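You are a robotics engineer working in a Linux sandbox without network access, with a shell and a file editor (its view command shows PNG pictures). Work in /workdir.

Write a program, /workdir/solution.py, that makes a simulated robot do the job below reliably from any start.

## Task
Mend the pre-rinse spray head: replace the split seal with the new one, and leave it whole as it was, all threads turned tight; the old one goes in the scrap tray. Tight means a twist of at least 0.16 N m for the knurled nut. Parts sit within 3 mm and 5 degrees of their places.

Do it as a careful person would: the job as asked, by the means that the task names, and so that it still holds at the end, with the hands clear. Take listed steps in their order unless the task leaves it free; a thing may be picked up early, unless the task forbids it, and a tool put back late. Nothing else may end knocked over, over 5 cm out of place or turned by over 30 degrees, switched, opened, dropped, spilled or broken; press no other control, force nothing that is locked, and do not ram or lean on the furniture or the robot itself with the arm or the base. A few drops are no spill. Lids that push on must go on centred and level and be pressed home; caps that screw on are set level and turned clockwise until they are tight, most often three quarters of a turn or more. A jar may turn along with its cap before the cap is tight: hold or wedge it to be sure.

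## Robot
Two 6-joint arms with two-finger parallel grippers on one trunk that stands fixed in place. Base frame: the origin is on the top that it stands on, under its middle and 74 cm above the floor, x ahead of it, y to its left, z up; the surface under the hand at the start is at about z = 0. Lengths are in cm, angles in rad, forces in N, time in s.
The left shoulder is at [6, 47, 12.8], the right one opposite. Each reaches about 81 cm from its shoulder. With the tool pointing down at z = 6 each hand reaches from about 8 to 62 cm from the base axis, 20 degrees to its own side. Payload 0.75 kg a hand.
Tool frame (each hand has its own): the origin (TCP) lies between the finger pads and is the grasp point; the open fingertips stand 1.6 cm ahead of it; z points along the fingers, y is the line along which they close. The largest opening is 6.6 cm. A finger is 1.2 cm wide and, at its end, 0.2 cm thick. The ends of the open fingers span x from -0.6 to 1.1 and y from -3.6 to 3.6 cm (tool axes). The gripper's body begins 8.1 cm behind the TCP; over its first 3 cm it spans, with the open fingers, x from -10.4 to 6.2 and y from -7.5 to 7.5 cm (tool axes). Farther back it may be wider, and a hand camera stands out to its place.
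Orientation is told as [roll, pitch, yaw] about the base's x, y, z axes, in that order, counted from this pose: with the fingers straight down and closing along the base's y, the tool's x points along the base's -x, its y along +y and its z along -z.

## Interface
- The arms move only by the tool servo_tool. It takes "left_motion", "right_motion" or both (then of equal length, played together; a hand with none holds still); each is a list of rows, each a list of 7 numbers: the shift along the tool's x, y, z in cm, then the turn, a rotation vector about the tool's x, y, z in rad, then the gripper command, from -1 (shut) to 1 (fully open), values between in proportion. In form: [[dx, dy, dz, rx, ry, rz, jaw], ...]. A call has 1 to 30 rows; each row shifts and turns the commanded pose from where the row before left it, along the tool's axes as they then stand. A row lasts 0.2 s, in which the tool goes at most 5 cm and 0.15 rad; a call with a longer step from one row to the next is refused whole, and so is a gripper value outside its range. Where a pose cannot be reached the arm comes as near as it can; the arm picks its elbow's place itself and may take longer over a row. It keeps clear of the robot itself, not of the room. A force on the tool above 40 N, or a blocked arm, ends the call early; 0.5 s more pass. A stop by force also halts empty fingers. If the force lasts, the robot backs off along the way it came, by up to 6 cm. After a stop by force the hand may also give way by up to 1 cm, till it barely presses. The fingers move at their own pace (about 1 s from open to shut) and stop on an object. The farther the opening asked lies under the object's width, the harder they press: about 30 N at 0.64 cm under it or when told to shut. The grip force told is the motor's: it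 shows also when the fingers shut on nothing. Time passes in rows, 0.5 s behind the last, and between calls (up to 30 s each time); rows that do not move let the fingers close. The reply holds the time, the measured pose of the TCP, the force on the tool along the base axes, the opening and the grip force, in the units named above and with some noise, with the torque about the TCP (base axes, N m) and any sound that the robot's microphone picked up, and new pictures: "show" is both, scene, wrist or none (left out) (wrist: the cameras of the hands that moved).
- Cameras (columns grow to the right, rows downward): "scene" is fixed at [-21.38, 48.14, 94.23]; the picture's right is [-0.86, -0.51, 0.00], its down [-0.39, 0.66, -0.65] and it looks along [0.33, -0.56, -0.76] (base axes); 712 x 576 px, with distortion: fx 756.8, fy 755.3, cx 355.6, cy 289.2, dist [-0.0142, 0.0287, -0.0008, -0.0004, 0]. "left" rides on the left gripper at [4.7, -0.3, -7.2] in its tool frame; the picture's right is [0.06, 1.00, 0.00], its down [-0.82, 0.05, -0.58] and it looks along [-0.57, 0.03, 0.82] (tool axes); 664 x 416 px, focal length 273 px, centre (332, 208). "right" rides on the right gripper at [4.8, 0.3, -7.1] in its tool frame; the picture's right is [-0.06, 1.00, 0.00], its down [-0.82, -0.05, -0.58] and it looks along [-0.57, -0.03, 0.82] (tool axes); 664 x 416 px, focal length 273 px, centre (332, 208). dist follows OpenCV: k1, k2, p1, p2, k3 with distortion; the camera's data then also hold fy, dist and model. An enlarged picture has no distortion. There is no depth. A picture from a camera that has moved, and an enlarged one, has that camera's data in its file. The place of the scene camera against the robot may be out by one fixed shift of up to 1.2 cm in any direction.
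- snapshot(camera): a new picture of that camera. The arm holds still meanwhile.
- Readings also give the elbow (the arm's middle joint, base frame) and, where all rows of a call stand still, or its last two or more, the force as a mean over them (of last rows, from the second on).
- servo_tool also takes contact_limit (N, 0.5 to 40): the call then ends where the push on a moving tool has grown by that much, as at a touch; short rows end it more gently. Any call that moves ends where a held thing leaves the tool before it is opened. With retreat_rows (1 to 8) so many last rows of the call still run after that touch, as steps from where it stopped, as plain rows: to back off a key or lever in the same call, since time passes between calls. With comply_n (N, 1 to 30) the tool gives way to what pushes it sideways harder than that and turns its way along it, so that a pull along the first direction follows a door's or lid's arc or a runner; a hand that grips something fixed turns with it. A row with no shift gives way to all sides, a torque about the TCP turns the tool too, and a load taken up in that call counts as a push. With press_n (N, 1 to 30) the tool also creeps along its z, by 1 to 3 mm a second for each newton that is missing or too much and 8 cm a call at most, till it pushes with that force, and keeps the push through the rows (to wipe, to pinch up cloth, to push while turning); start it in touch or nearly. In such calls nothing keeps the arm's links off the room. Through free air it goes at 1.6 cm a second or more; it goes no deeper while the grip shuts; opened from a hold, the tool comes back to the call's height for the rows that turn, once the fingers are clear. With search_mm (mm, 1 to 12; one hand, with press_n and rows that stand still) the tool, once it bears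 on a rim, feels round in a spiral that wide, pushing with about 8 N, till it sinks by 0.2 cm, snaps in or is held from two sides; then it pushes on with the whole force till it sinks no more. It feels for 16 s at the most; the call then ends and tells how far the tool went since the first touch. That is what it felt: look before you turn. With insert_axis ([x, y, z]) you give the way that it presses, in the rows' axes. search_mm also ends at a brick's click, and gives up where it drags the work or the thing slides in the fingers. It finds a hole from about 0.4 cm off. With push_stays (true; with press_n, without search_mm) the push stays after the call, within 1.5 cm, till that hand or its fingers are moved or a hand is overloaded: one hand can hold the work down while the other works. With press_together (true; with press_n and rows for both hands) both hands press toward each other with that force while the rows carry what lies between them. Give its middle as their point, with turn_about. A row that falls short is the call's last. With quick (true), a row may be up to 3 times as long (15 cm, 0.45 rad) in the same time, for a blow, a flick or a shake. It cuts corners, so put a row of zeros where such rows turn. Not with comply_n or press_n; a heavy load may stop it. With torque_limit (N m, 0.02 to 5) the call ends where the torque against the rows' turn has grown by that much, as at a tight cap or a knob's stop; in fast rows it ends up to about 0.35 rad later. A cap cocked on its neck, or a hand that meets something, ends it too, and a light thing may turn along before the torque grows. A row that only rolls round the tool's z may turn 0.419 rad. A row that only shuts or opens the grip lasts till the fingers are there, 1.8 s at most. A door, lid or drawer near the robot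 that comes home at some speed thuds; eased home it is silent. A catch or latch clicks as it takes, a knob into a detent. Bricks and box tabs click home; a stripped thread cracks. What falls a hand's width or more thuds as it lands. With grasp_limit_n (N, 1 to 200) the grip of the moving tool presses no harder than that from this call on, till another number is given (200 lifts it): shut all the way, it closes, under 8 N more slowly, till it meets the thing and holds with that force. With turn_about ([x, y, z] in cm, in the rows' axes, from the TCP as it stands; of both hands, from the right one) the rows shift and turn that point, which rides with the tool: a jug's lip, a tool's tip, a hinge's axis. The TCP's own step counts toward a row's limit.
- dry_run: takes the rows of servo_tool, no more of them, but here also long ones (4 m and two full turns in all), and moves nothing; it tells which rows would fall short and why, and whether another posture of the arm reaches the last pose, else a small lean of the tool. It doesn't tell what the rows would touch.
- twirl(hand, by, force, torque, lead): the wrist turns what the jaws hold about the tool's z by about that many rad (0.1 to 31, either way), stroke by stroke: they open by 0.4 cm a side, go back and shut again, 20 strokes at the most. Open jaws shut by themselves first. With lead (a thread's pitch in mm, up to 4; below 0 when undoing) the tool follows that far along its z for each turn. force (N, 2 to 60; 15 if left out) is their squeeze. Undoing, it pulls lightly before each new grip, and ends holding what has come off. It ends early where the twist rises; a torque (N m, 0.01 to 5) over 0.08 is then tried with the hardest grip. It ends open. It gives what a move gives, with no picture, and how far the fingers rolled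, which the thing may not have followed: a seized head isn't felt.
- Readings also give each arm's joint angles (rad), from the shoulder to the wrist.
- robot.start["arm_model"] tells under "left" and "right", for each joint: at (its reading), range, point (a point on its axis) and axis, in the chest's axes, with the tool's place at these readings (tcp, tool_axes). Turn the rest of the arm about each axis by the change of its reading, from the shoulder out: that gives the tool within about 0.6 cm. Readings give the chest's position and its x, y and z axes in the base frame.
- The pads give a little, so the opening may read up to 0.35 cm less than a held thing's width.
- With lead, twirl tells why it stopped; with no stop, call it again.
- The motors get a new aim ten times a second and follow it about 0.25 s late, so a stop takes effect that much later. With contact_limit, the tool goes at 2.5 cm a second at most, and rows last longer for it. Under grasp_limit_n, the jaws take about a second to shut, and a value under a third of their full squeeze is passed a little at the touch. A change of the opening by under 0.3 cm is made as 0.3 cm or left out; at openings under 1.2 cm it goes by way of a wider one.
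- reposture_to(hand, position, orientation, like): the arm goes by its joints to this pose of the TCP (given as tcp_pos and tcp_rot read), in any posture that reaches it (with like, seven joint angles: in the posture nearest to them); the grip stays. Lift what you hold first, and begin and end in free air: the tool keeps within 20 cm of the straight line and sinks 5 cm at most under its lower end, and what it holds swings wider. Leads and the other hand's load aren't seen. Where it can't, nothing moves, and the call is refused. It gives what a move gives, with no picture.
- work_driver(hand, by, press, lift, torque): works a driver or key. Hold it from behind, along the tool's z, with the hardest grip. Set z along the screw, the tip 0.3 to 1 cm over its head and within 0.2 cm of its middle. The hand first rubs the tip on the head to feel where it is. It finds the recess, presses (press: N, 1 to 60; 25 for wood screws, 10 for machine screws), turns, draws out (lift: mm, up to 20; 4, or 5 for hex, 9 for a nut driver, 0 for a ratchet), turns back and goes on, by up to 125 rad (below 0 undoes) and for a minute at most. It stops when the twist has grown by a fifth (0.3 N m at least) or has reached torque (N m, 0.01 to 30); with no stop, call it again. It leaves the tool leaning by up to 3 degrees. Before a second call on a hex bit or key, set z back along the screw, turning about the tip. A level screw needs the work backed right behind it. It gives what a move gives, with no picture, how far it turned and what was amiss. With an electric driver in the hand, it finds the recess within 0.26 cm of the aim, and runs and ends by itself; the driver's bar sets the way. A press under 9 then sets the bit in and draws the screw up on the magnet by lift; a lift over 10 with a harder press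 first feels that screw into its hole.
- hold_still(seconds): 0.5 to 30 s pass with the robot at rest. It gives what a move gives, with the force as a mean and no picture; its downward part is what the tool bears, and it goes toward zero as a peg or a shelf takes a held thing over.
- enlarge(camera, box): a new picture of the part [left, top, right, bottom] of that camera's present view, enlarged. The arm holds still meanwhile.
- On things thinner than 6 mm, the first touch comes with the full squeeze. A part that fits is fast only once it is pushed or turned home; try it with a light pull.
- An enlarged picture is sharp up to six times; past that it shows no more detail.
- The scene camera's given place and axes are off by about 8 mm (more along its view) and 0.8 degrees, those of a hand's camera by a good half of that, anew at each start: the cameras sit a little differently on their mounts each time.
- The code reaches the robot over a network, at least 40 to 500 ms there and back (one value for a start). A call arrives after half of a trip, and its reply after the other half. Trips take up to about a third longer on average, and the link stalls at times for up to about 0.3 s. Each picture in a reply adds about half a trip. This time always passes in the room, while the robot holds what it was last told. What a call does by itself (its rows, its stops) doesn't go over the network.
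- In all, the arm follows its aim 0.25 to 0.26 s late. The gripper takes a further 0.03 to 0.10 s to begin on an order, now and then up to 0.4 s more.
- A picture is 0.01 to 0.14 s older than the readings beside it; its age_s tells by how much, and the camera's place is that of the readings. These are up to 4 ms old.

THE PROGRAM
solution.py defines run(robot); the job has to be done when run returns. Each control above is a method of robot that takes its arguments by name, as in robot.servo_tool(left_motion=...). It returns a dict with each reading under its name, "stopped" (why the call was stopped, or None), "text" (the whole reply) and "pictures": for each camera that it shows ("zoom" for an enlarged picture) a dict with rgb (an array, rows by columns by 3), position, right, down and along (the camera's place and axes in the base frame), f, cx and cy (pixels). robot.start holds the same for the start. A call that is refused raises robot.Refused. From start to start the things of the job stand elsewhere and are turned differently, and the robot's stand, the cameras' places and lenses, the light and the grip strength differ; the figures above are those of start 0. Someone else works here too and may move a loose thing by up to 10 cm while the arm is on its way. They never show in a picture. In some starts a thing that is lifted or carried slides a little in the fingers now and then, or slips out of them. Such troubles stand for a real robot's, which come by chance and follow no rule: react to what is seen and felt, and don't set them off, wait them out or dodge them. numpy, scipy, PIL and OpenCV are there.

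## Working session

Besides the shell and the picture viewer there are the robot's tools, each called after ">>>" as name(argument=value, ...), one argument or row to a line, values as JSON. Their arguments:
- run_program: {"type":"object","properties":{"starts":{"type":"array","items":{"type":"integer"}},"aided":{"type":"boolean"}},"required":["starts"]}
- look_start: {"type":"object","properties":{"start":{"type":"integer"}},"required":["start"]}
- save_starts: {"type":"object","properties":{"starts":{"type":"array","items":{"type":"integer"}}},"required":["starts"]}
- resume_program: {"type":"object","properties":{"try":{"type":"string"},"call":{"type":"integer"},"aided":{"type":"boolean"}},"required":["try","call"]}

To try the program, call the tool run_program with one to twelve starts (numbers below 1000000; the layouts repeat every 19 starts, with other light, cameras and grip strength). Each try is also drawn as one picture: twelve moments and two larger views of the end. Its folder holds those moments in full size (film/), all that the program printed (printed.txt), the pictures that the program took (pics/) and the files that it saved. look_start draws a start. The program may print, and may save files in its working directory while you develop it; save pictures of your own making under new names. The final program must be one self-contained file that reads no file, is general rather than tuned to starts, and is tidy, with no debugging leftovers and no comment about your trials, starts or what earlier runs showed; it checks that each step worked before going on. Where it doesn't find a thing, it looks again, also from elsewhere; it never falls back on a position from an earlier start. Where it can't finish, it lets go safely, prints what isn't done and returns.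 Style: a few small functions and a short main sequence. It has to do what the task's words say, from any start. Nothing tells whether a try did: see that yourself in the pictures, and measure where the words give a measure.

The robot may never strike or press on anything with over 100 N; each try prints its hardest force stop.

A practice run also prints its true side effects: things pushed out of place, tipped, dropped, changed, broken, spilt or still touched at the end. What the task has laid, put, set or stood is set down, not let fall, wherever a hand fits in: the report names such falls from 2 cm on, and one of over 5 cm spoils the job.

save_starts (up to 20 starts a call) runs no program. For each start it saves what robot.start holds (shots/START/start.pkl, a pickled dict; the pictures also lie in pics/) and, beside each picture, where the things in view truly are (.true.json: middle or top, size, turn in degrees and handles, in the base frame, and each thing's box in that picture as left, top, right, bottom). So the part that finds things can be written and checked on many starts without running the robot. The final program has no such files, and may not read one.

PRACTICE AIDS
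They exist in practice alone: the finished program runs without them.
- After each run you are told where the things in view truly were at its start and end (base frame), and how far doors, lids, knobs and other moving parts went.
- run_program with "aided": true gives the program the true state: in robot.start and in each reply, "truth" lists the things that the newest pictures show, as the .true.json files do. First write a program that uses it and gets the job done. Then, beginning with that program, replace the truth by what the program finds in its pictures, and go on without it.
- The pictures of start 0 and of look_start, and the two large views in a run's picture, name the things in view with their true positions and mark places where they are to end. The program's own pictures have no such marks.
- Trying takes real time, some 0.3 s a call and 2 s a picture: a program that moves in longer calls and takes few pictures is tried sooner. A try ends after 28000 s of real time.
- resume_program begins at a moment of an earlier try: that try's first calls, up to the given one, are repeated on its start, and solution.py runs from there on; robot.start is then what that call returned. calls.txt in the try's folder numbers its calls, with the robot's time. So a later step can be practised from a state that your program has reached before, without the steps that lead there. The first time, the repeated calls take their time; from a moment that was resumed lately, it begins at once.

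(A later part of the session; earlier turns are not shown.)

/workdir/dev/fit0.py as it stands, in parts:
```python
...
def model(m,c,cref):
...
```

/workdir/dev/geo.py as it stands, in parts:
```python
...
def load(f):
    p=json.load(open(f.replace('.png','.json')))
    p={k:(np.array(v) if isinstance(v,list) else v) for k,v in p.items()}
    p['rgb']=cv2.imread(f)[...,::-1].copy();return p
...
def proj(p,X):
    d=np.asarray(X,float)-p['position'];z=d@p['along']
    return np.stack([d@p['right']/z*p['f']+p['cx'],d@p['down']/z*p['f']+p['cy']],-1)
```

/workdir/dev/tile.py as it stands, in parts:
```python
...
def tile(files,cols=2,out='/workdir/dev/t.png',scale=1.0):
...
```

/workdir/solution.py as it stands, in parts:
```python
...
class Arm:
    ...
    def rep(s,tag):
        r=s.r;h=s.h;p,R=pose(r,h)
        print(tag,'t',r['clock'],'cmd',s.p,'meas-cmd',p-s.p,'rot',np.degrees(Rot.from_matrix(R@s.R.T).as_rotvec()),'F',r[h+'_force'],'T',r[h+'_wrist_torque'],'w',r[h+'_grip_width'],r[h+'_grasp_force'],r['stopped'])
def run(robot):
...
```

```bash
cd /workdir; python3 -c "
from dev.geo import *
from dev.tile import tile
from scipy.spatial.transform import Rotation as Rot
import pickle
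log=pickle.load(open('runs/007_start12/log.pkl','rb'));ims=[]
for k,(r,s) in enumerate(log):
    p=s['pictures']['zoom'];h='left'
    R=Rot.from_euler('xyz',r[h+'_tcp_rot']).as_matrix()@np.diag([-1.,1,-1]);t=np.array(r[h+'_tcp_pos']);print(t,R.T,r['stopped'])
    # rectify onto the tool plane: 25 px per cm
    a,z=np.meshgrid(np.arange(-13,11,.04),np.arange(-21,4,.04))
    X=t+a[...,None]*R[:,1 if k<2 else 0]+z[...,None]*R[:,2]
    q=proj(p,X).astype(np.float32);im=cv2.remap(p['rgb'][...,::-1],q[...,0],q[...,1],cv2.INTER_LINEAR)
    im=(255*(im/255.)**.6).astype(np.uint8)
    for v in range(-12,11,2): cv2.line(im,(int((v+13)*25),0),(int((v+13)*25),625),(0,200,200) if v else (0,0,255),1);cv2.putText(im,str(v),(int((v+13)*25)+2,615),0,.4,(0,0,255),1)
    for v in range(-20,4,2): cv2.line(im,(0,int((v+21)*25)),(600,int((v+21)*25)),(0,200,200) if v else (0,0,255),1);cv2.putText(im,str(v),(2,int((v+21)*25)-2),0,.4,(0,0,255),1)
    ims.append(im)
tile(ims,3)
"
```

```text
[11.93 -2.66 36.71] [[ 0.013 -0.008 -1.   ]
 [ 1.     0.007  0.013]
 [ 0.007 -1.     0.008]] None
[11.88 -2.68 36.62] [[ 0.015 -0.006 -1.   ]
 [ 1.     0.004  0.015]
 [ 0.004 -1.     0.006]] None
[11.74 -2.69 36.32] [[ 0.583 -0.001 -0.812]
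 [ 0.812 -0.008  0.583]
 [-0.007 -1.    -0.004]] None
```

View /workdir/dev/t.png

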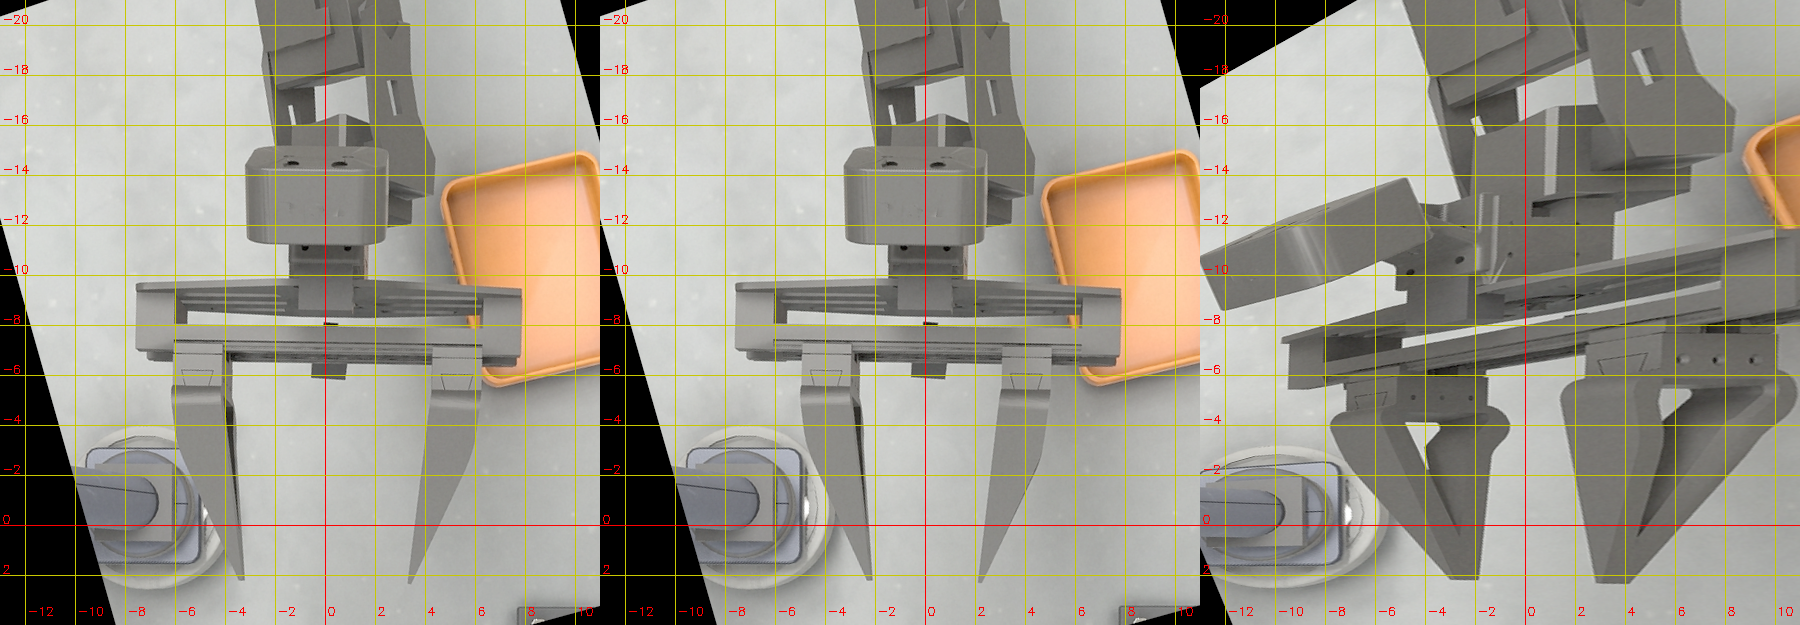

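```bash
cd /workdir; cat > dev/lag.py <<'E'
import numpy as np,pickle,re
from scipy.spatial.transform import Rotation as Rot
np.set_printoptions(precision=2,suppress=True,linewidth=170)
st=pickle.load(open('shots/18/start.pkl','rb'));m=st['arm_model']['right']
log=pickle.load(open('runs/004_start18/log.pkl','rb'));r=log[2][0]
def jac(m,q):
    Q=np.eye(3);s=np.zeros(3);ax=[];pt=[]
    for a,p,q0,qq in zip(m['axis'],m['point'],m['at'],q):
        if not any(a):continue
        a=Q@a;p=Q@p+s;ax.append(a);pt.append(p)
        T=Rot.from_rotvec(a*(qq-q0)).as_matrix();Q=T@Q;s=T@(s-p)+p
    t=Q@m['tcp']+s
    return np.array([np.r_[np.cross(a,t-p),a] for a,p in zip(ax,pt)]).T,t
J,t=jac(m,r['right_joint angles']);print(J,t+[0,0,12.8],r['right_tcp_pos'])
for l in open('runs/004_start18/printed.txt'):
    if 'meas-cmd' not in l: continue
    v=[np.array(x.replace(',',' ').split(),float) for x in re.findall(r'\[([^\]]*)\]',l)]
    lag=-np.linalg.solve(J,np.r_[v[1],np.radians(v[2])]);tau=-J.T@np.r_[v[3]/100,0,0,0]-J.T@np.r_[0,0,0,v[4]]
    print(v[0],'lag mrad',np.round(lag*1000).astype(int),'tau',tau)
E
python3 dev/lag.py
```

```text
[[-34.05   0.82 -12.04 -17.36  -8.74   0.01]
 [ 16.71   1.67 -24.68   8.44 -17.97  -0.  ]
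 [  0.   -37.93 -29.22  -0.1   -0.16   0.  ]
 [  0.    -0.9   -0.9    0.42  -0.9    0.01]
 [  0.     0.44   0.44   0.87   0.44   0.  ]
 [  1.     0.    -0.    -0.25  -0.    -1.  ]] [ 22.71 -12.95  14.66] [22.7, -12.95, 14.65]
[ 27.5 -28.   24. ] lag mrad [  9 -14  14  -4 -17  10] tau [1.72 1.52 4.04 0.89 1.77 0.02]
[ 22.5 -13.   22. ] lag mrad [ 1  7 -3  6 -4  0] tau [ 0.21 -1.54 -4.27  0.13 -2.07  0.01]
[ 22.5 -13.   17. ] lag mrad [ 1  8 11  6 -9 -1] tau [-0.34  1.5   1.48 -0.17  0.02  0.  ]
[ 22.5 -13.   14. ] lag mrad [  1   6  15   7 -13  -1] tau [-0.36  1.26  1.25 -0.2   0.03 -0.06]
[ 22.5 -13.   14. ] lag mrad [  2   5  12   7 -10   0] tau [-0.27  1.55  1.25 -0.16 -0.17 -0.02]
[ 22.5 -13.   14. ] lag mrad [ 2  5 11  7 -9  0] tau [-0.4   1.33  1.04 -0.2  -0.23  0.01]
[ 22.5 -13.   14. ] lag mrad [ 2  5 10  7 -8  0] tau [-0.31  1.42  1.31 -0.18 -0.   -0.03]
[ 22.6 -13.   14. ] lag mrad [  0   6  10   6 -11  -2] tau [ 0.    1.39  1.12 -0.   -0.13 -0.02]
[ 22.7 -13.   14. ] lag mrad [-3  6  6  7 -9 -4] tau [-0.39  0.58 -0.55 -0.25 -0.88 -0.06]
[ 22.8 -13.   14. ] lag mrad [-5  7  4  7 -8 -7] tau [ 0.27  0.87 -0.34  0.11 -0.84 -0.02]
[ 22.9 -13.   14. ] lag mrad [-3  6  3  6 -8 -4] tau [-0.36  0.1  -1.67 -0.22 -1.28 -0.05]
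[ 23. -13.  14.] lag mrad [-4  7  2  6 -8 -6] tau [-0.63  0.02 -2.05 -0.37 -1.49 -0.03]
[ 23.1 -13.   14. ] lag mrad [-3  8  0  6 -7 -2] tau [-0.53  0.29 -1.77 -0.28 -1.43 -0.01]
[ 23. -13.  14.] lag mrad [-1  6  2  6 -8  0] tau [-0.29  0.27 -1.6  -0.21 -1.31 -0.03]
[ 22.9 -13.   14. ] lag mrad [ 2  4  4  6 -8  3] tau [-0.03  0.72 -0.47 -0.04 -0.76  0.  ]
[ 22.8 -13.   14. ] lag mrad [ 4  3  5  6 -8  5] tau [ 0.13  0.81  0.52  0.05 -0.22  0.04]
[ 22.7 -13.   14. ] lag mrad [ 4  1  8  6 -8  3] tau [ 0.37  0.79  0.48  0.18 -0.25  0.02]
[ 22.6 -13.   14. ] lag mrad [ 4  0  7  6 -7  3] tau [0.38 1.19 1.91 0.2  0.47 0.  ]
[ 22.5 -13.   14. ] lag mrad [ 2 -2  9  6 -8  1] tau [0.46 1.12 1.82 0.26 0.58 0.01]
[ 22.5 -12.9  14. ] lag mrad [ 2  1  5  6 -7  0] tau [ 0.05 -0.13 -1.37  0.01 -0.89  0.01]
[ 22.5 -12.8  14. ] lag mrad [ 2  3  2  6 -6  1] tau [ 0.4   0.05 -1.13  0.19 -0.83  0.01]
[ 22.5 -12.7  14. ] lag mrad [ 2  6 -1  6 -6  1] tau [ 0.28 -0.48 -2.97  0.18 -1.74  0.05]
[ 22.5 -12.6  14. ] lag mrad [ 3  9 -6  6 -3  2] tau [ 0.02 -0.54 -3.77  0.   -2.23  0.05]
[ 22.5 -12.5  14. ] lag mrad [ 3  8 -6  6 -2  2] tau [ 0.33 -1.17 -4.2   0.15 -2.21 -0.01]
[ 22.5 -12.4  14. ] lag mrad [ 2  5  0  6 -4  1] tau [ 0.27 -0.71 -3.56  0.09 -1.83 -0.01]
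[ 22.5 -12.5  14. ] lag mrad [ 1  1  4  6 -5 -1] tau [-0.06 -0.06 -1.74 -0.05 -1.09  0.03]
[ 22.5 -12.6  14. ] lag mrad [-1 -1  8  6 -6 -2] tau [-0.04  0.67  0.47 -0.01 -0.02 -0.01]
[ 22.5 -12.7  14. ] lag mrad [-2 -4 11  6 -6 -3] tau [0.42 0.95 1.65 0.22 0.59 0.  ]
[ 22.5 -12.8  14. ] lag mrad [-3 -7 13  6 -7 -5] tau [-0.11  0.85  2.09 -0.11  0.89 -0.03]
[ 22.5 -12.9  14. ] lag mrad [ -5 -10  10   8  -7  -7] tau [-0.28  0.65  2.6  -0.17  1.32 -0.04]
[ 22.5 -13.   14. ] lag mrad [ -6 -11   8   6  -5  -7] tau [-0.14  0.57  2.6  -0.1   1.26 -0.03]
[ 22.5 -13.   14.1] lag mrad [ -3 -12   5   7  -2  -5] tau [-0.19 -0.17  0.66 -0.12  0.7  -0.04]
[ 22.5 -13.   14.2] lag mrad [ -3 -14   3   6  -2  -4] tau [ 0.21 -0.67 -0.37  0.09  0.33 -0.01]
[ 22.5 -13.   14.3] lag mrad [ -2 -15   2   5  -2  -3] tau [-0.1  -0.99 -0.48 -0.08  0.42 -0.  ]
[ 22.5 -13.   14.4] lag mrad [ -3 -14  -2   7  -2  -4] tau [-0.31 -1.3  -1.78 -0.18 -0.31 -0.04]
[ 22.5 -13.   14.5] lag mrad [ -3 -15  -4   7   1  -4] tau [-0.1  -1.59 -2.2  -0.06 -0.48  0.01]
[ 22.5 -13.   14.6] lag mrad [ -3 -16  -3   7  -2  -5] tau [-0.09 -2.04 -2.61 -0.06 -0.49 -0.01]
[ 22.5 -13.   14.5] lag mrad [ -3 -15   1   7  -6  -5] tau [-0.19 -1.58 -1.46 -0.14 -0.09 -0.02]
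[ 22.5 -13.   14.4] lag mrad [ -3 -14   4   7 -10  -5] tau [-0.08 -0.52 -0.36 -0.04 -0.21  0.01]
[ 22.5 -13.   14.3] lag mrad [ -2 -13   6   6  -9  -4] tau [-0.15  0.18  1.78 -0.08  0.91 -0.02]
[ 22.5 -13.   14.2] lag mrad [ -3 -12   8   7 -10  -4] tau [-0.14  0.41  1.66 -0.04  0.71  0.  ]
[ 22.5 -13.   14.1] lag mrad [ -1 -11   7   5  -7  -3] tau [ 0.2   0.67  2.91  0.1   1.43 -0.01]
[ 22.5 -13.   14. ] lag mrad [ -2 -10   9   7  -9  -4] tau [-0.52  0.78  2.52 -0.31  1.11 -0.04]
[ 22.5 -13.   15. ] lag mrad [ -2 -18  -7   8   3 -11] tau [-0.04 -2.13 -2.03  0.01 -0.02 -0.  ]
[ 22.5 -13.   15. ] lag mrad [ -2 -17  -4   9  -1  -6] tau [-0.09 -1.39 -1.14 -0.03 -0.01 -0.03]
[ 22.5 -13.   15. ] lag mrad [ -1 -17  -4   8   1  -5] tau [ 0.09 -1.42 -1.32  0.07 -0.12 -0.02]
[ 22.5 -13.   15. ] lag mrad [ -2 -16  -3  11   1  -6] tau [ 0.26 -1.34 -0.62  0.09  0.39 -0.  ]
[ 22.5 -13.   15. ] lag mrad [ -2 -16  -3  11   1  -6] tau [ 0.13 -0.8   0.22 -0.01  0.52 -0.  ]
```

```bash
cd /workdir; cat > dev/core.py <<'E'
import cv2
import numpy as np
from scipy.ndimage import map_coordinates
from scipy.spatial.transform import Rotation

TIP = 1.6
DOWN = np.diag([-1.0, 1.0, -1.0])
UP = np.array([0.0, 0.0, 1.0])
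SLACK = np.array([0.005, 0.011, 0.010, 0.004, 0.005, 0.004])


def frame(position=(0, 0, 0), axes=np.eye(3)):
    pose = np.eye(4)
    pose[:3, :3], pose[:3, 3] = axes, position
    return pose


def turn(vector):
    return Rotation.from_rotvec(vector).as_matrix()


def apply(pose, points):
    return np.asarray(points) @ pose[:3, :3].T + pose[:3, 3]


def gap(start, end):
    return np.r_[end[:3, 3] - start[:3, 3], Rotation.from_matrix(end[:3, :3] @ start[:3, :3].T).as_rotvec()]


def shifted(pose, step):
    step = np.r_[step, 0, 0, 0]
    return frame(pose[:3, 3] + step[:3], turn(step[3:6]) @ pose[:3, :3])


inv = np.linalg.inv


# ---------------------------------------------------------------- outlines
def line(start, end, outward, count):
    start, end = np.array(start, float), np.array(end, float)
    points = np.linspace(start, end, count)
    return np.hstack([points, np.tile(end - start, (count, 1)), np.tile(outward, (count, 1))])


def circle(radius, z, count=48):
    angle = np.arange(count) * 2 * np.pi / count
    radial = np.c_[np.cos(angle), np.sin(angle), 0 * angle]
    return np.hstack([radial * radius + UP * z, np.cross(UP, radial), radial])


def barrel(eye, radius, low, high, count=48, sides=0):
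    rim = circle(radius, 0, count)
    facing = rim[:, 6:] @ eye > radius
    rim[:, 2] = np.where(facing == (eye[2] > (low + high) / 2), low, high)
    edges = [rim]
    distance = np.hypot(*eye[:2])
    for sign in (-1, 1) if sides and distance > radius else ():
        angle = np.arctan2(eye[1], eye[0]) + sign * np.arccos(radius / distance)
        radial = np.array([np.cos(angle), np.sin(angle), 0])
        edges.append(line(radial * radius + UP * low, radial * radius + UP * high, radial, sides + 2)[1:-1])
    return np.vstack(edges)


def behind(eye, points, pose, radius, low, high):
    """Which points a cylinder at the pose hides from the eye."""
    eye, points = apply(inv(pose), eye), apply(inv(pose), points)
    share = (np.linspace(low, high, 7)[:, None] - points[:, 2]) / (eye[2] - points[:, 2] + 1e-9)
    crossing = points[:, :2] + share[..., None] * (eye[:2] - points[:, :2])
    return ((np.linalg.norm(crossing, axis=2) < radius) & (share > 0.01)).any(axis=0)


HANDLE = frame((0, 0, 2.638), turn([0, np.pi / 2, 0]))


def fixture_outline(eye):
    plate = []
    for normal, half, length in (((1, 0, 0), 4.5, 6.6), ((-1, 0, 0), 4.5, 6.6), ((0, 1, 0), 7, 4.1), ((0, -1, 0), 7, 4.1)):
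        middle = np.multiply(normal, half) + UP * (0 if eye @ normal > half else 0.638)
        along = np.cross(UP, normal) * length
        plate.append(line(middle - along, middle + along, normal, int(4 * length)))
    plate = np.vstack(plate)
    plate = plate[(plate[:, 0] < 0) | (np.abs(plate[:, 1]) > 2.2)]
    grip = barrel(apply(inv(HANDLE), eye), 1.385, 5.21, 14.84, 16, 16)
    grip = (grip.reshape(-1, 3, 3) @ HANDLE[:3, :3].T).reshape(-1, 9) + np.r_[HANDLE[:3, 3], np.zeros(6)]
    grip = grip[np.abs(grip[:, 7]) > 0.5]
    return [(colour, edges[~behind(eye, edges[:, :3], np.eye(4), 3.1, 5.5, 9.6)]) for colour, edges in (("dark", plate), ("blue", grip))]


def finger_outline(width):
    near, far = np.array([0.792, width / 2, TIP]), np.array([-0.173, width / 2, TIP])
    inner, outer = np.array([-0.353, 0.1, -1]), np.array([0.208, 0.417, -1])
    back = near + [0, 0.2, 0]
    one = np.vstack([line(far + [0.15, 0, 0], near - [0.15, 0, 0], (0, -1, 0), 8),
                     line(far + 0.2 * inner, far + 3 * inner, (-1, -1, 0), 14),
                     line(back + 0.2 * outer, back + 2.2 * outer, (1, 0, 0), 12)])
    return [("dark", np.vstack([one, one * np.tile([1, -1, 1], 3)]))]


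# ---------------------------------------------------------------- pictures
class Picture:
    def __init__(self, data):
        self.rgb = data["rgb"]
        image = cv2.GaussianBlur(self.rgb.astype(np.float32), (0, 0), 0.7)
        red, green, blue = cv2.split(image)
        self.grey = image.mean(axis=2)
        self.maps = {"dark": -np.log(self.grey + 8), "blue": (blue - red) / 110,
                     "brass": (red - blue) / 130, "red": (red - green) / 130}
        self.focal = np.array([data["f"], data.get("fy", data["f"])])
        self.centre = np.array([data["cx"], data["cy"]]) - 0.5
        axes = Rotation.from_matrix(np.c_[data["right"], data["down"], data["along"]]).as_matrix()
        self.pose = frame(data["position"], axes)
        self.free = np.zeros(self.grey.shape, np.uint8)
        self.free[4:-4, 4:-4] = 1

    def project(self, points):
        local = apply(inv(self.pose), points)
        return local[..., :2] / np.maximum(local[..., 2:], 0.1) * self.focal + self.centre

    def read(self, layer, pixels, order=1):
        return map_coordinates(layer, [pixels[..., 1], pixels[..., 0]], order=order, mode="nearest")

    def blank(self, points, margin=5):
        hull = cv2.convexHull(np.clip(self.project(points), -5000, 5000).astype(np.int32))
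        cv2.fillConvexPoly(self.free, hull, 0)
        cv2.polylines(self.free, [hull], True, 0, 2 * margin)

    def trace(self, pose, edges):
        """Pixels and outward unit normals of model edges."""
        pixels, along, out = (self.project(apply(pose, edges[:, :3] + step))
                              for step in (0, 0.002 * edges[:, 3:6], 0.01 * edges[:, 6:]))
        normal = (along - pixels)[:, ::-1] * [1, -1]
        normal /= np.linalg.norm(normal, axis=1, keepdims=True) + 1e-12
        return pixels, normal * np.sign(((out - pixels) * normal).sum(axis=1, keepdims=True))

    def find_edges(self, colour, pixels, normal, reach):
        steps = np.arange(-reach - 1, reach + 1.1, 0.5)
        scan = pixels[:, None] + steps[:, None] * normal[:, None]
        across = normal[:, None, ::-1] * [1, -1]
        layer = self.maps["dark" if colour == "any" else colour]
        profile = np.mean([self.read(layer, scan + side * across) for side in (-1.5, 0, 1.5)], axis=0)
        drop, steps = profile[:, :-4] - profile[:, 4:], steps[2:-2]
        if colour == "any":
            drop = np.abs(drop)
        drop *= self.read(self.free, scan[:, 2:-2], 0)
        best = np.argmax(drop * np.exp(-0.5 * (steps / reach) ** 2), axis=1).clip(1, len(steps) - 2)
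        before, peak, after = (drop[np.arange(len(best)), best + k] for k in (-1, 0, 1))
        offset = steps[best] + np.clip(0.25 * (before - after) / np.minimum(before - 2 * peak + after, -1e-6), -0.5, 0.5)
        return offset, peak > 0.06


def fit(picture, outline, guess, spread, reaches=(16, 10, 6, 4, 3, 3)):
    pose, weight = guess, 1 / np.repeat(spread, [2, 1, 2, 1])
    for reach in reaches:
        sets = [(colour, edges) for colour, edges in outline(apply(inv(pose), picture.pose[:3, 3])) if len(edges)]
        edges = np.vstack([edges for _, edges in sets])
        pixels, normal = picture.trace(pose, edges)
        cuts = np.cumsum([len(edges) for _, edges in sets])[:-1]
        found = [picture.find_edges(colour, p, n, reach)
                 for (colour, _), p, n in zip(sets, np.split(pixels, cuts), np.split(normal, cuts))]
        offset, strong = map(np.concatenate, zip(*found))
        visible = picture.read(picture.free, pixels, 0) > 0
        slope = np.array([((picture.project(apply(shifted(pose, step), edges[:, :3])) - pixels) * normal).sum(axis=1)
                          for step in 1e-4 * np.eye(6)]).T / 1e-4
        step, prior = np.zeros(6), gap(pose, guess)
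        for scale in np.geomspace(reach, max(0.4, reach / 8), 6):
            trust = (strong & visible) / (1 + ((offset - slope @ step) / scale) ** 2) / max(0.7, scale) ** 2
            info = slope.T @ (trust[:, None] * slope) + np.diag(weight ** 2)
            step = np.linalg.solve(info, slope.T @ (trust * offset) + weight ** 2 * prior)
        pose = shifted(pose, step)
    good = strong & visible & (np.abs(offset - slope @ step) < 1.2)
    picture.debug = getattr(picture, "debug", []) + [(pixels, visible, good)]
    return pose, good.sum() / max(visible.sum(), 0.4 * len(good)), np.sqrt(np.diag(inv(info)))


# ---------------------------------------------------------------- arms
class Arm:
    def __init__(self, robot, side):
        self.robot, self.side = robot, side
        self.model = robot.start["arm_model"][side]
        self.error, self.slack, self.jaw = np.zeros(6), np.zeros(6), 1.0
        self.note(robot.start)
        self.aim = self.read
        self.mount = inv(self.read) @ Picture(robot.start["pictures"][side]).pose

    def note(self, reply):
        self.reply = reply
        axes = Rotation.from_euler("xyz", reply[self.side + "_tcp_rot"]).as_matrix() @ DOWN
        self.read = frame(reply[self.side + "_tcp_pos"], axes)
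        self.width = reply[self.side + "_grip_width"]

    @property
    def pose(self):
        return shifted(self.read, self.error)

    def jacobian(self):
        link, joints = np.eye(4), []
        for axis, point, rest, angle in zip(self.model["axis"], self.model["point"], self.model["at"],
                                            self.reply[self.side + "_joint angles"]):
            if any(axis):
                joints.append((link[:3, :3] @ axis, apply(link, point)))
                link = link @ frame(point, turn(np.multiply(axis, angle - rest))) @ frame(np.negative(point))
        tcp = apply(link, self.model["tcp"])
        return np.array([np.r_[np.cross(axis, tcp - point), axis] for axis, point in joints]).T

    def send(self, step, pace=3.0, rest=0, **options):
        """Shift and turn the commanded pose by a step given in base axes."""
        count = int(np.ceil(max(np.linalg.norm(step[:3]) / pace, np.linalg.norm(step[3:]) / 0.12, 1e-6)))
        before, rows = self.read, []
        for _ in range(count):
            axes = self.aim[:3, :3].T
            rows.append([*(axes @ step[:3] / count), *(axes @ step[3:] / count), self.jaw])
            self.aim = shifted(self.aim, step / count)
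        rows = np.array(rows + [[0, 0, 0, 0, 0, 0, self.jaw]] * rest).tolist()
        for first in range(0, len(rows), 30):
            self.note(self.robot.servo_tool(**{self.side + "_motion": rows[first:first + 30]}, **options))
            if self.reply["stopped"]:
                self.aim = self.read
                break
        asked, moved = np.linalg.solve(self.jacobian(), np.c_[step, gap(before, self.read)]).T
        self.slack = np.clip(self.slack + asked - moved, -SLACK, SLACK)
        self.slack = np.where((np.abs(moved) > 0.003) & (asked * moved > 0), np.sign(moved) * SLACK, self.slack)

    def move(self, target, **options):
        """One move to a true pose, with the slack of each joint taken up."""
        jacobian = self.jacobian()
        wanted = gap(self.pose, target)
        joints = np.linalg.solve(jacobian, wanted)
        lever = np.linalg.norm(jacobian * [[1], [1], [1], [8], [8], [8]], axis=0)
        take_up = (np.sign(joints) * SLACK - self.slack) * np.clip(np.abs(joints) * lever / 0.04 - 0.5, 0, 1)
        self.send(wanted + jacobian @ take_up, **options)

    def settle(self, target, within=0.04, tries=8):
        for _ in range(tries):
            miss = np.abs(gap(self.pose, target))
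            if np.hypot(*miss[:2]) < within and miss[2] < 2 * within and miss[3:].max() < 0.3 * within:
                return True
            self.move(target)
        return False

    def open_to(self, width, **options):
        self.jaw = float(np.clip(width / 3.3 - 1, -1, 1))
        self.send(np.zeros(6), rest=1, **options)

    def look(self, hide_fingers=True):
        self.send(np.zeros(6), show="wrist")
        picture = Picture(self.reply["pictures"][self.side])
        picture.pose = self.pose @ self.mount
        for side in (-1, 1) if hide_fingers else ():
            corners = [(x, side * (self.width / 2 + y), TIP - s) for s, xs, ys in
                       ((0, (-0.2, 0.8), (0, 0.2)), (3, (-1.25, 1.45), (0.3, 1.5)), (6.5, (-3.7, 2.7), (0.6, 3))) for x in xs for y in ys]
            picture.blank(apply(self.pose, corners), 3)
        return picture

    def calibrate(self):
        picture = self.look(hide_fingers=False)
        picture.pose = self.mount
        tool, match, _ = fit(picture, lambda eye: finger_outline(self.width), np.eye(4), (0.5, 0.5, 0.004, 0.008), (30, 24, 16, 10, 6, 4, 3, 3))
        if match > 0.6:
            self.mount = inv(tool) @ self.mount
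        return match
E
cat > dev/util.py <<'E'

import pickle
np.set_printoptions(precision=3,suppress=True,linewidth=200)
def thing(r,name):
    for t in r.get('truth') or []:
        if t['name']==name: return t
def deg(v): return np.r_[v[:3],np.degrees(v[3:])].round(2)
def tool_at(p,yaw=0): return frame(p,turn(UP*yaw)@DOWN)
def fixlook(a,H,spread=(2,2,.08,.08),reaches=(30,24,16,10,6,4,3,3),held=None):
    pic=a.look()
    if held is not None: pic.blank(apply(a.pose,held))
    pose,match,sd=fit(pic,fixture_outline,H,spread,reaches)
    true=H@inv(pose)@a.pose
    a.error=gap(a.read,true);pic.pose=a.pose@a.mount
    print('  fix',round(match,2),'err',deg(a.error),'sd',deg(sd),'tcp',deg(gap(tool_at(H[:3,3]),a.pose)))
    return pic
def rep(a,tag,names=()):
    r=a.reply;h=a.side
    print(tag,'t',r['clock'],'pose',a.pose[:3,3].round(2),'F',r[h+'_force'],'T',r[h+'_wrist_torque'],'w',r[h+'_grip_width'],r[h+'_grasp_force'],r['stopped'],[(t['name'],t['centre'],t['yaw'],t['tilt']) for t in r.get('truth') or [] if t['name'] in names])
def extra(r): return [l for l in r['text'].split('\n') if not l.startswith(('left_','right_','chest','clock'))]
E
cat dev/core.py dev/util.py > solution.py; cat >> solution.py <<'E'
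def run(robot):
    c=np.array(thing(robot.start,'knurled nut')['centre'])*[1,1,0];H=frame(c)
    a=Arm(robot,'right' if c[1]<0 else 'left')
    a.move(tool_at(c+[0,0,23]));a.move(tool_at(c+[0,0,19]))
    print('cal',a.calibrate(),a.mount[:3,3])
    fixlook(a,H)
    rng=np.random.default_rng(0)
    for k in range(8):
        T=tool_at(c+[*rng.normal(0,.3,2),15+rng.normal(0,.5)])
        out=[]
        for i in range(6):
            a.move(T);g=gap(T,a.pose);out.append('%5.1f %5.1f %5.1f /%.1f'%(*(g[:3]*10),np.degrees(np.linalg.norm(g[3:]))))
        print(' | '.join(out))
        if k%2: fixlook(a,H,reaches=(10,6,4,3,3))
    for z in np.arange(15,12.9,-.3):
        T=tool_at(c+[0,0,z]);a.move(T);print(deg(gap(T,a.pose)))
    fixlook(a,H,reaches=(10,6,4,3,3))
E
cat > dev/pr <<'E'
#!/bin/bash
# print the printed.txt of the newest run of a start
d=$(ls -d /workdir/runs/*_start$1 | tail -1); echo $d; cut -c1-${2:-220} $d/printed.txt
E
chmod +x dev/pr
```

```text
(no output)
```

>>> run_program(
  starts=[14],
  aided=true,
)

```text
start 14: the program ran to its end; ended at 63 s after 64 calls; force stops 0; side effects: none; picture: runs/008_start14/film.png
truly, at the start (base frame, cm): new seal middle [12.6, -9.2, 0.5], turned 152.0 degrees; spray face middle [22.5, 2.0, 8.4], turned -90.0 degrees; bumper ring middle [22.5, 2.0, 7.7], turned -90.0 degrees; knurled nut middle [22.5, 2.0, 9.9], turned -90.0 degrees; spray scrap top [19.7, 31.0, 0.4], turned -116.0 degrees; scrap tray middle [19.7, 31.0, 1.3], turned -116.0 degrees; leaflet middle [56.7, 3.6, 13.3], turned -87.0 degrees; tap spares box middle [61.5, -44.0, 5.0], turned -95.0 degrees
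truly, at the end (base frame, cm): new seal middle [12.6, -9.2, 0.5], turned 152.0 degrees; spray face middle [22.5, 2.0, 8.4], turned -90.0 degrees; bumper ring middle [22.5, 2.0, 7.7], turned -90.0 degrees; knurled nut middle [22.5, 2.0, 9.9], turned -90.0 degrees; spray scrap top [19.7, 31.0, 0.4], turned -116.0 degrees; scrap tray middle [19.7, 31.0, 1.3], turned -116.0 degrees; leaflet middle [56.7, 3.6, 13.3], turned -87.0 degrees; tap spares box middle [61.5, -44.0, 5.0], turned -95.0 degrees
cal 1.0 [ 4.175 -0.253 -7.325]
  fix 1.0 err [-0.4   0.18  0.29 -1.6   1.71 -2.15] sd [0.01 0.01 0.04 0.37 0.41 0.12] tcp [-0.34  0.09 18.3  -0.27  1.98 -2.06]
 -0.2   1.4   1.5 /0.7 |   0.6  -0.2   6.6 /0.9 |   1.1   2.1   3.0 /0.6 |  -0.8  -1.1   2.4 /0.5 |   1.0   0.9  -0.3 /0.3 |  -1.8  -0.2  -1.7 /0.2
  2.0  -1.7   3.3 /0.7 |  -0.5   0.3  -1.3 /0.2 |  -1.0  -0.9  -0.3 /0.3 |   1.9   0.8  -3.0 /0.3 |  -2.7  -1.6  -1.4 /0.4 |   1.7   0.7   0.7 /0.4
  fix 1.0 err [-0.4   0.1   0.24 -1.32  1.69 -1.85] sd [0.01 0.01 0.03 0.38 0.34 0.13] tcp [ 0.21 -0.18 15.24  0.44  0.24  0.57]
 -0.7  -1.7  -3.4 /0.2 |   1.2  -0.9   1.2 /0.3 |  -1.9   0.4  -0.3 /0.3 |   2.3  -0.1   3.8 /0.4 |  -2.0   0.1  -0.7 /0.1 |   2.1   0.1   0.9 /0.5
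 -1.9  -0.2   3.9 /0.4 |   1.6   0.5   3.0 /0.4 |  -1.3  -0.7  -1.8 /0.4 |   0.5   0.7  -4.0 /0.7 |  -0.9  -2.4  -0.6 /0.4 |   1.7   1.2  -3.0 /0.5
  fix 1.0 err [-0.39  0.09  0.25 -1.24  1.74 -1.82] sd [0.01 0.01 0.03 0.31 0.32 0.09] tcp [-0.21 -0.04 14.72  0.51  0.27  0.2 ]
 -1.7   0.4  -1.8 /0.5 |   0.9   1.1  -1.2 /0.3 |  -1.5  -1.5   1.8 /0.5 |   0.5   2.6  -2.5 /0.6 |  -1.1  -1.2   1.4 /0.4 |   2.2   1.1   0.5 /0.3
  0.2   0.7   6.1 /0.4 |   0.0   0.4   1.5 /0.4 |   0.4  -0.8   0.6 /0.1 |  -0.1   0.5  -3.9 /0.3 |  -0.5  -1.1   3.2 /0.3 |  -0.8   0.3  -3.4 /0.4
  fix 1.0 err [-0.34  0.12  0.24 -1.27  1.81 -1.8 ] sd [0.01 0.01 0.03 0.3  0.3  0.09] tcp [-0.28 -0.06 14.39  0.25  0.22 -0.19]
  0.1   0.8  -5.1 /0.6 |  -0.4  -1.8   1.2 /0.5 |  -0.8   0.7  -0.7 /0.5 |   1.6  -1.1   1.4 /0.6 |  -1.8   1.6  -1.7 /0.5 |   1.3  -0.0   2.9 /0.5
 -1.2  -0.1   7.9 /0.9 |   1.9   1.3  -0.6 /0.4 |  -3.7  -1.1  -2.0 /0.5 |   3.2  -0.5   0.2 /0.4 |  -2.1   0.6  -2.1 /0.6 |   1.2  -0.4   1.3 /0.5
  fix 1.0 err [-0.38  0.09  0.23 -1.26  1.69 -1.86] sd [0.02 0.01 0.03 0.45 0.35 0.16] tcp [ 0.5  -0.32 15.35 -0.19 -0.12  0.34]
[-0.17 -0.07 -0.6   0.65  0.61 -0.26]
[ 0.26  0.12 -0.05  0.08 -0.3   0.05]
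[-0.24 -0.05  0.05 -0.26 -0.13 -0.07]
[ 0.13  0.08  0.21 -0.36 -0.06  0.45]
[-0.12 -0.01  0.37 -0.27  0.21 -0.13]
[-0.13 -0.07  0.29 -0.33  0.09 -0.36]
[ 0.27  0.08 -0.01 -0.15 -0.13 -0.06]
  fix 1.0 err [-0.37  0.08  0.25 -1.13  1.86 -1.64] sd [0.01 0.01 0.02 0.41 0.29 0.15] tcp [ 0.29  0.09 13.16 -0.01  0.04  0.16]
```

```bash
cd /workdir; cat dev/core.py dev/util.py > solution.py; cat >> solution.py <<'E'
def run(robot):
    c=np.array(thing(robot.start,'knurled nut')['centre'])*[1,1,0];H=frame(c)
    a=Arm(robot,'right' if c[1]<0 else 'left')
    a.send(gap(a.aim,tool_at(c+[0,0,23])));a.send(gap(a.aim,tool_at(c+[0,0,16])))
    J=a.jacobian();A0=a.aim;log=[]
    for j in range(6):
        d=[.002,.003,.003,.003,.003,.003][j]
        for s in [1]*7+[-1]*14+[1]*14+[-1]*7:
            a.send(J[:,j]*d*s)
            log.append((j,np.linalg.solve(J,gap(A0,a.aim)),np.linalg.solve(J,gap(A0,a.read)),a.reply[a.side+'_joint angles'],a.reply[a.side+'_force']))
    pickle.dump((J,log),open('log.pkl','wb'))
E
cat > dev/plot.py <<'E'
import numpy as np,cv2
COL=[(200,0,0),(0,140,0),(0,0,220),(0,150,200),(180,0,180),(120,120,0),(0,0,0)]
def plot(series,W=500,H=260,title='',ylim=None):
    im=np.full((H,W,3),255,np.uint8)
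    xs=np.concatenate([s[0] for s in series]);ys=np.concatenate([s[1] for s in series])
    x0,x1=xs.min(),xs.max();y0,y1=ylim or (ys.min(),ys.max())
    f=lambda x,y:np.c_[40+(np.array(x)-x0)/(x1-x0+1e-9)*(W-50),H-20-(np.array(y)-y0)/(y1-y0+1e-9)*(H-40)].astype(np.int32)
    for t in np.linspace(0,1,5):
        p=f([x0,x1],[y0+t*(y1-y0)]*2);cv2.line(im,tuple(p[0]),tuple(p[1]),(220,220,220));cv2.putText(im,'%.3g'%(y0+t*(y1-y0)),(0,int(p[0][1])),0,.35,0)
        p=f([x0+t*(x1-x0)]*2,[y0,y1]);cv2.line(im,tuple(p[0]),tuple(p[1]),(220,220,220));cv2.putText(im,'%.3g'%(x0+t*(x1-x0)),(int(p[0][0])-12,H-5),0,.35,0)
    for k,s in enumerate(series):
        p=f(s[0],s[1]);cv2.polylines(im,[p],False,COL[k%7],1,cv2.LINE_AA)
        for q in p: cv2.circle(im,tuple(int(v) for v in q),1,COL[k%7],-1)
    cv2.putText(im,title,(45,12),0,.45,0);return im
E
```

```text
(no output)
```

>>> run_program(
  starts=[14,8],
  aided=true,
)

```text
start 14: the program ran to its end; ended at 240 s after 254 calls; force stops 0; side effects: none; picture: runs/009_start14/film.png
truly, at the start (base frame, cm): new seal middle [12.6, -9.2, 0.5], turned 152.0 degrees; spray face middle [22.5, 2.0, 8.4], turned -90.0 degrees; bumper ring middle [22.5, 2.0, 7.7], turned -90.0 degrees; knurled nut middle [22.5, 2.0, 9.9], turned -90.0 degrees; spray scrap top [19.7, 31.0, 0.4], turned -116.0 degrees; scrap tray middle [19.7, 31.0, 1.3], turned -116.0 degrees; leaflet middle [56.7, 3.6, 13.3], turned -87.0 degrees; tap spares box middle [61.5, -44.0, 5.0], turned -95.0 degrees
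truly, at the end (base frame, cm): new seal middle [12.6, -9.2, 0.5], turned 152.0 degrees; spray face middle [22.5, 2.0, 8.4], turned -90.0 degrees; bumper ring middle [22.5, 2.0, 7.7], turned -90.0 degrees; knurled nut middle [22.5, 2.0, 9.9], turned -90.0 degrees; spray scrap top [19.7, 31.0, 0.4], turned -116.0 degrees; scrap tray middle [19.7, 31.0, 1.3], turned -116.0 degrees; leaflet middle [56.7, 3.6, 13.3], turned -87.0 degrees; tap spares box middle [61.5, -44.0, 5.0], turned -95.0 degrees

start 8: the program ran to its end; ended at 218 s after 254 calls; force stops 0; side effects: none; picture: runs/009_start8/film.png
truly, at the start (base frame, cm): new seal middle [29.5, -17.4, 0.5], turned 41.0 degrees; spray face middle [27.5, -8.0, 8.4], turned -90.0 degrees; bumper ring middle [27.5, -8.0, 7.7], turned -90.0 degrees; knurled nut middle [27.5, -8.0, 9.9], turned -90.0 degrees; spray scrap top [35.7, 22.9, 0.4], turned -97.0 degrees; scrap tray middle [35.7, 22.9, 1.3], turned -97.0 degrees; leaflet middle [66.7, 0.0, 13.3], turned -93.0 degrees
truly, at the end (base frame, cm): new seal middle [29.5, -17.4, 0.5], turned 41.0 degrees; spray face middle [27.5, -8.0, 8.4], turned -90.0 degrees; bumper ring middle [27.5, -8.0, 7.7], turned -90.0 degrees; knurled nut middle [27.5, -8.0, 9.9], turned -90.0 degrees; spray scrap top [35.7, 22.9, 0.4], turned -97.0 degrees; scrap tray middle [35.7, 22.9, 1.3], turned -97.0 degrees; leaflet middle [66.7, 0.0, 13.3], turned -93.0 degrees
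```

```bash
cd /workdir; python3 -c "
import pickle,numpy as np
from dev.plot import plot
from dev.tile import tile
ims=[]
L=[pickle.load(open(f'runs/009_start{s}/log.pkl','rb'))[1] for s in (14,8)]
for j in range(6):
    ims.append(plot([(np.array([r[1][j] for r in l if r[0]==j])*1e3,np.array([r[2][j] for r in l if r[0]==j])*1e3) for l in L],title=f'joint {j+1}: read vs aim, mrad'))
for l in L:
    ims.append(plot([(np.arange(len(l)),np.array([r[1][j]-r[2][j] for r in l])*1e3) for j in range(6)],title='lag'))
tile(ims,3)
"
```

```text
(no output)
```

View /workdir/dev/t.png

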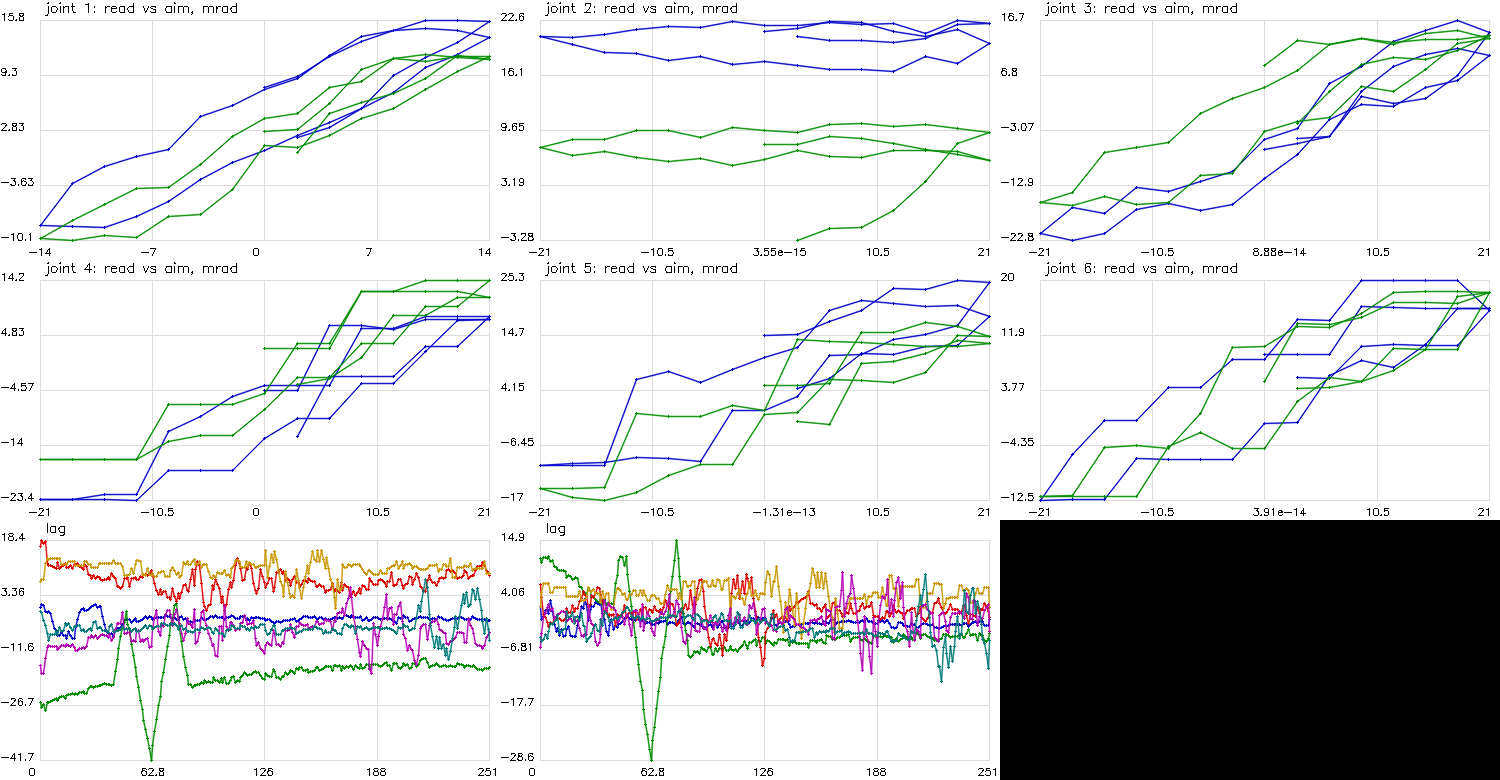

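```bash
cd /workdir; python3 -c "
import pickle,numpy as np
np.set_printoptions(precision=1,suppress=True,linewidth=170)
J,l=pickle.load(open(f'runs/009_start8/log.pkl','rb'))
print(J)
for j in (4,2):
  rows=[r for r in l if r[0]==j];q0=np.array(rows[0][3])
  for r in rows[5:28]: print(j,'aim %5.0f read %5.1f'%(r[1][j]*1e3,r[2][j]*1e3),np.delete((np.array(r[3])-q0)*1e3,2),r[4])
"
```

```text
[[-39.    2.  -11.1 -17.4  -9.7   0. ]
 [ 21.5   3.6 -20.1   9.6 -17.5  -0. ]
 [  0.  -44.5 -30.1  -0.   -0.2  -0. ]
 [  0.   -0.9  -0.9   0.5  -0.9   0. ]
 [  0.    0.5   0.5   0.9   0.5   0. ]
 [  1.    0.    0.   -0.1  -0.   -1. ]]
4 aim    18 read  13.7 [ 0.  0.  0. -5. 14.  0.] [3.0, 3.5, 1.7]
4 aim    21 read  13.2 [ 0.  0.  2. -5. 14.  0.] [3.9, 7.7, 2.9]
4 aim    18 read  12.6 [ 0.  0.  2. -5. 14.  0.] [1.3, 2.3, 0.3]
4 aim    15 read  12.6 [ 0.  0.  2. -5. 14.  0.] [0.0, -2.0, -1.9]
4 aim    12 read  12.9 [ 0.  0.  2. -5. 14.  0.] [-0.2, -3.0, -1.9]
4 aim     9 read  13.2 [ 0.  0.  2. -5. 14.  0.] [-0.3, -2.6, -1.3]
4 aim     6 read  13.5 [ 0.  0.  2. -5. 14.  0.] [-1.2, -2.8, -1.2]
4 aim     3 read  13.9 [ 0.  0.  0. -5. 14.  0.] [-3.4, -6.7, -1.0]
4 aim     0 read   0.3 [ 0.  0.  0. -5.  1.  2.] [3.1, 6.1, 3.2]
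4 aim    -3 read   1.1 [ 0.  0.  2. -5.  1.  2.] [3.1, 5.2, 3.4]
4 aim    -6 read  -0.9 [ 0.  0.  2. -5.  0.  2.] [2.3, 2.4, 1.6]
4 aim    -9 read  -0.9 [ 0.  0.  2. -6.  0.  2.] [-0.2, -2.0, -1.0]
4 aim   -12 read  -0.5 [ 0.  0.  2. -6.  0.  0.] [-3.1, -4.8, -1.9]
4 aim   -15 read -14.6 [  0.   0.   2.  -6. -13.   2.] [2.9, 6.3, 3.2]
4 aim   -18 read -14.9 [  0.   0.   2.  -6. -13.   2.] [1.7, 3.6, 2.6]
4 aim   -21 read -14.9 [  0.   0.   2.  -6. -13.   2.] [-0.2, -0.3, 0.6]
4 aim   -18 read -16.6 [  0.   0.   2.  -6. -16.   2.] [1.7, 2.3, 1.6]
4 aim   -15 read -17.0 [  0.   0.   2.  -6. -16.   2.] [2.4, 2.7, 2.0]
4 aim   -12 read -15.7 [  0.   0.   2.  -8. -14.   2.] [-0.2, -0.2, -1.5]
4 aim    -9 read -12.3 [  0.   0.   2.  -5. -11.   2.] [-2.0, -2.5, -2.4]
4 aim    -6 read -10.2 [  0.   0.   2.  -5. -11.   2.] [1.8, 1.7, 0.1]
4 aim    -3 read -10.2 [  0.   0.   2.  -5. -11.   2.] [0.6, 1.9, 0.9]
4 aim     0 read  -0.6 [  0.   0.   2. -10.   1.   2.] [-1.0, -5.8, -3.3]
2 aim    18 read  11.1 [ 0.  0. 13.  2. -4.  2.] [4.0, 8.8, 3.0]
2 aim    21 read  13.8 [ 0.  0. 14.  0. -4.  2.] [1.9, 2.0, 0.6]
2 aim    18 read  13.2 [ 0.  0. 14.  0. -4.  2.] [0.0, 0.2, -1.8]
2 aim    15 read  13.2 [ 0.  0. 14.  0. -4.  2.] [3.9, 4.9, 2.6]
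2 aim    12 read  12.7 [ 0.  0. 14.  0. -4.  2.] [-2.1, -3.6, -3.1]
2 aim     9 read  13.3 [ 0.  0. 14.  0. -4.  2.] [-0.4, -1.8, -1.9]
2 aim     6 read  12.2 [ 0. -2. 14.  0. -6.  2.] [-4.0, -6.3, -5.6]
2 aim     3 read   7.6 [ 0. -2. 11.  0. -6.  2.] [-4.0, -7.3, -4.7]
2 aim    -0 read   4.6 [ 0. -2.  7.  0. -6.  2.] [-2.3, -3.7, -4.2]
2 aim    -3 read   2.6 [ 0. -2.  4.  0. -6.  2.] [-4.4, -6.8, -5.2]
2 aim    -6 read  -0.1 [ 0. -2.  2.  0. -4.  2.] [-0.8, -0.7, -1.2]
2 aim    -9 read  -5.3 [ 0. -2. -5.  0. -4.  2.] [-3.1, -6.9, -4.1]
2 aim   -12 read  -6.1 [ 0. -2. -5.  0. -2.  2.] [-3.3, -6.6, -5.5]
2 aim   -15 read  -7.2 [ 0. -2. -5.  0. -2.  2.] [-1.1, -1.7, -2.3]
2 aim   -18 read -14.3 [  0.  -2. -14.   0.  -2.   2.] [-4.3, -7.9, -5.0]
2 aim   -21 read -16.0 [  0.  -2. -14.   0.  -2.   2.] [-1.4, -3.0, -2.1]
2 aim   -18 read -16.6 [  2.  -2. -14.   0.  -6.   2.] [1.3, 5.4, 1.9]
2 aim   -15 read -15.0 [  0.  -2. -14.   5.  -6.   0.] [-1.3, -0.5, -1.7]
2 aim   -12 read -16.4 [  0.  -2. -14.   3.  -4.   0.] [0.3, -0.5, -1.9]
2 aim    -9 read -16.1 [  0.  -2. -14.   3.  -4.   0.] [2.1, 3.2, 2.6]
2 aim    -6 read -11.3 [ 0. -2. -8.  3. -6.  0.] [4.5, 8.2, 4.3]
2 aim    -3 read -10.9 [ 0. -2. -7.  0. -6.  0.] [3.5, 7.1, 3.1]
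2 aim    -0 read  -3.4 [ 0. -2. -1.  0. -6.  0.] [5.1, 8.2, 4.3]
```

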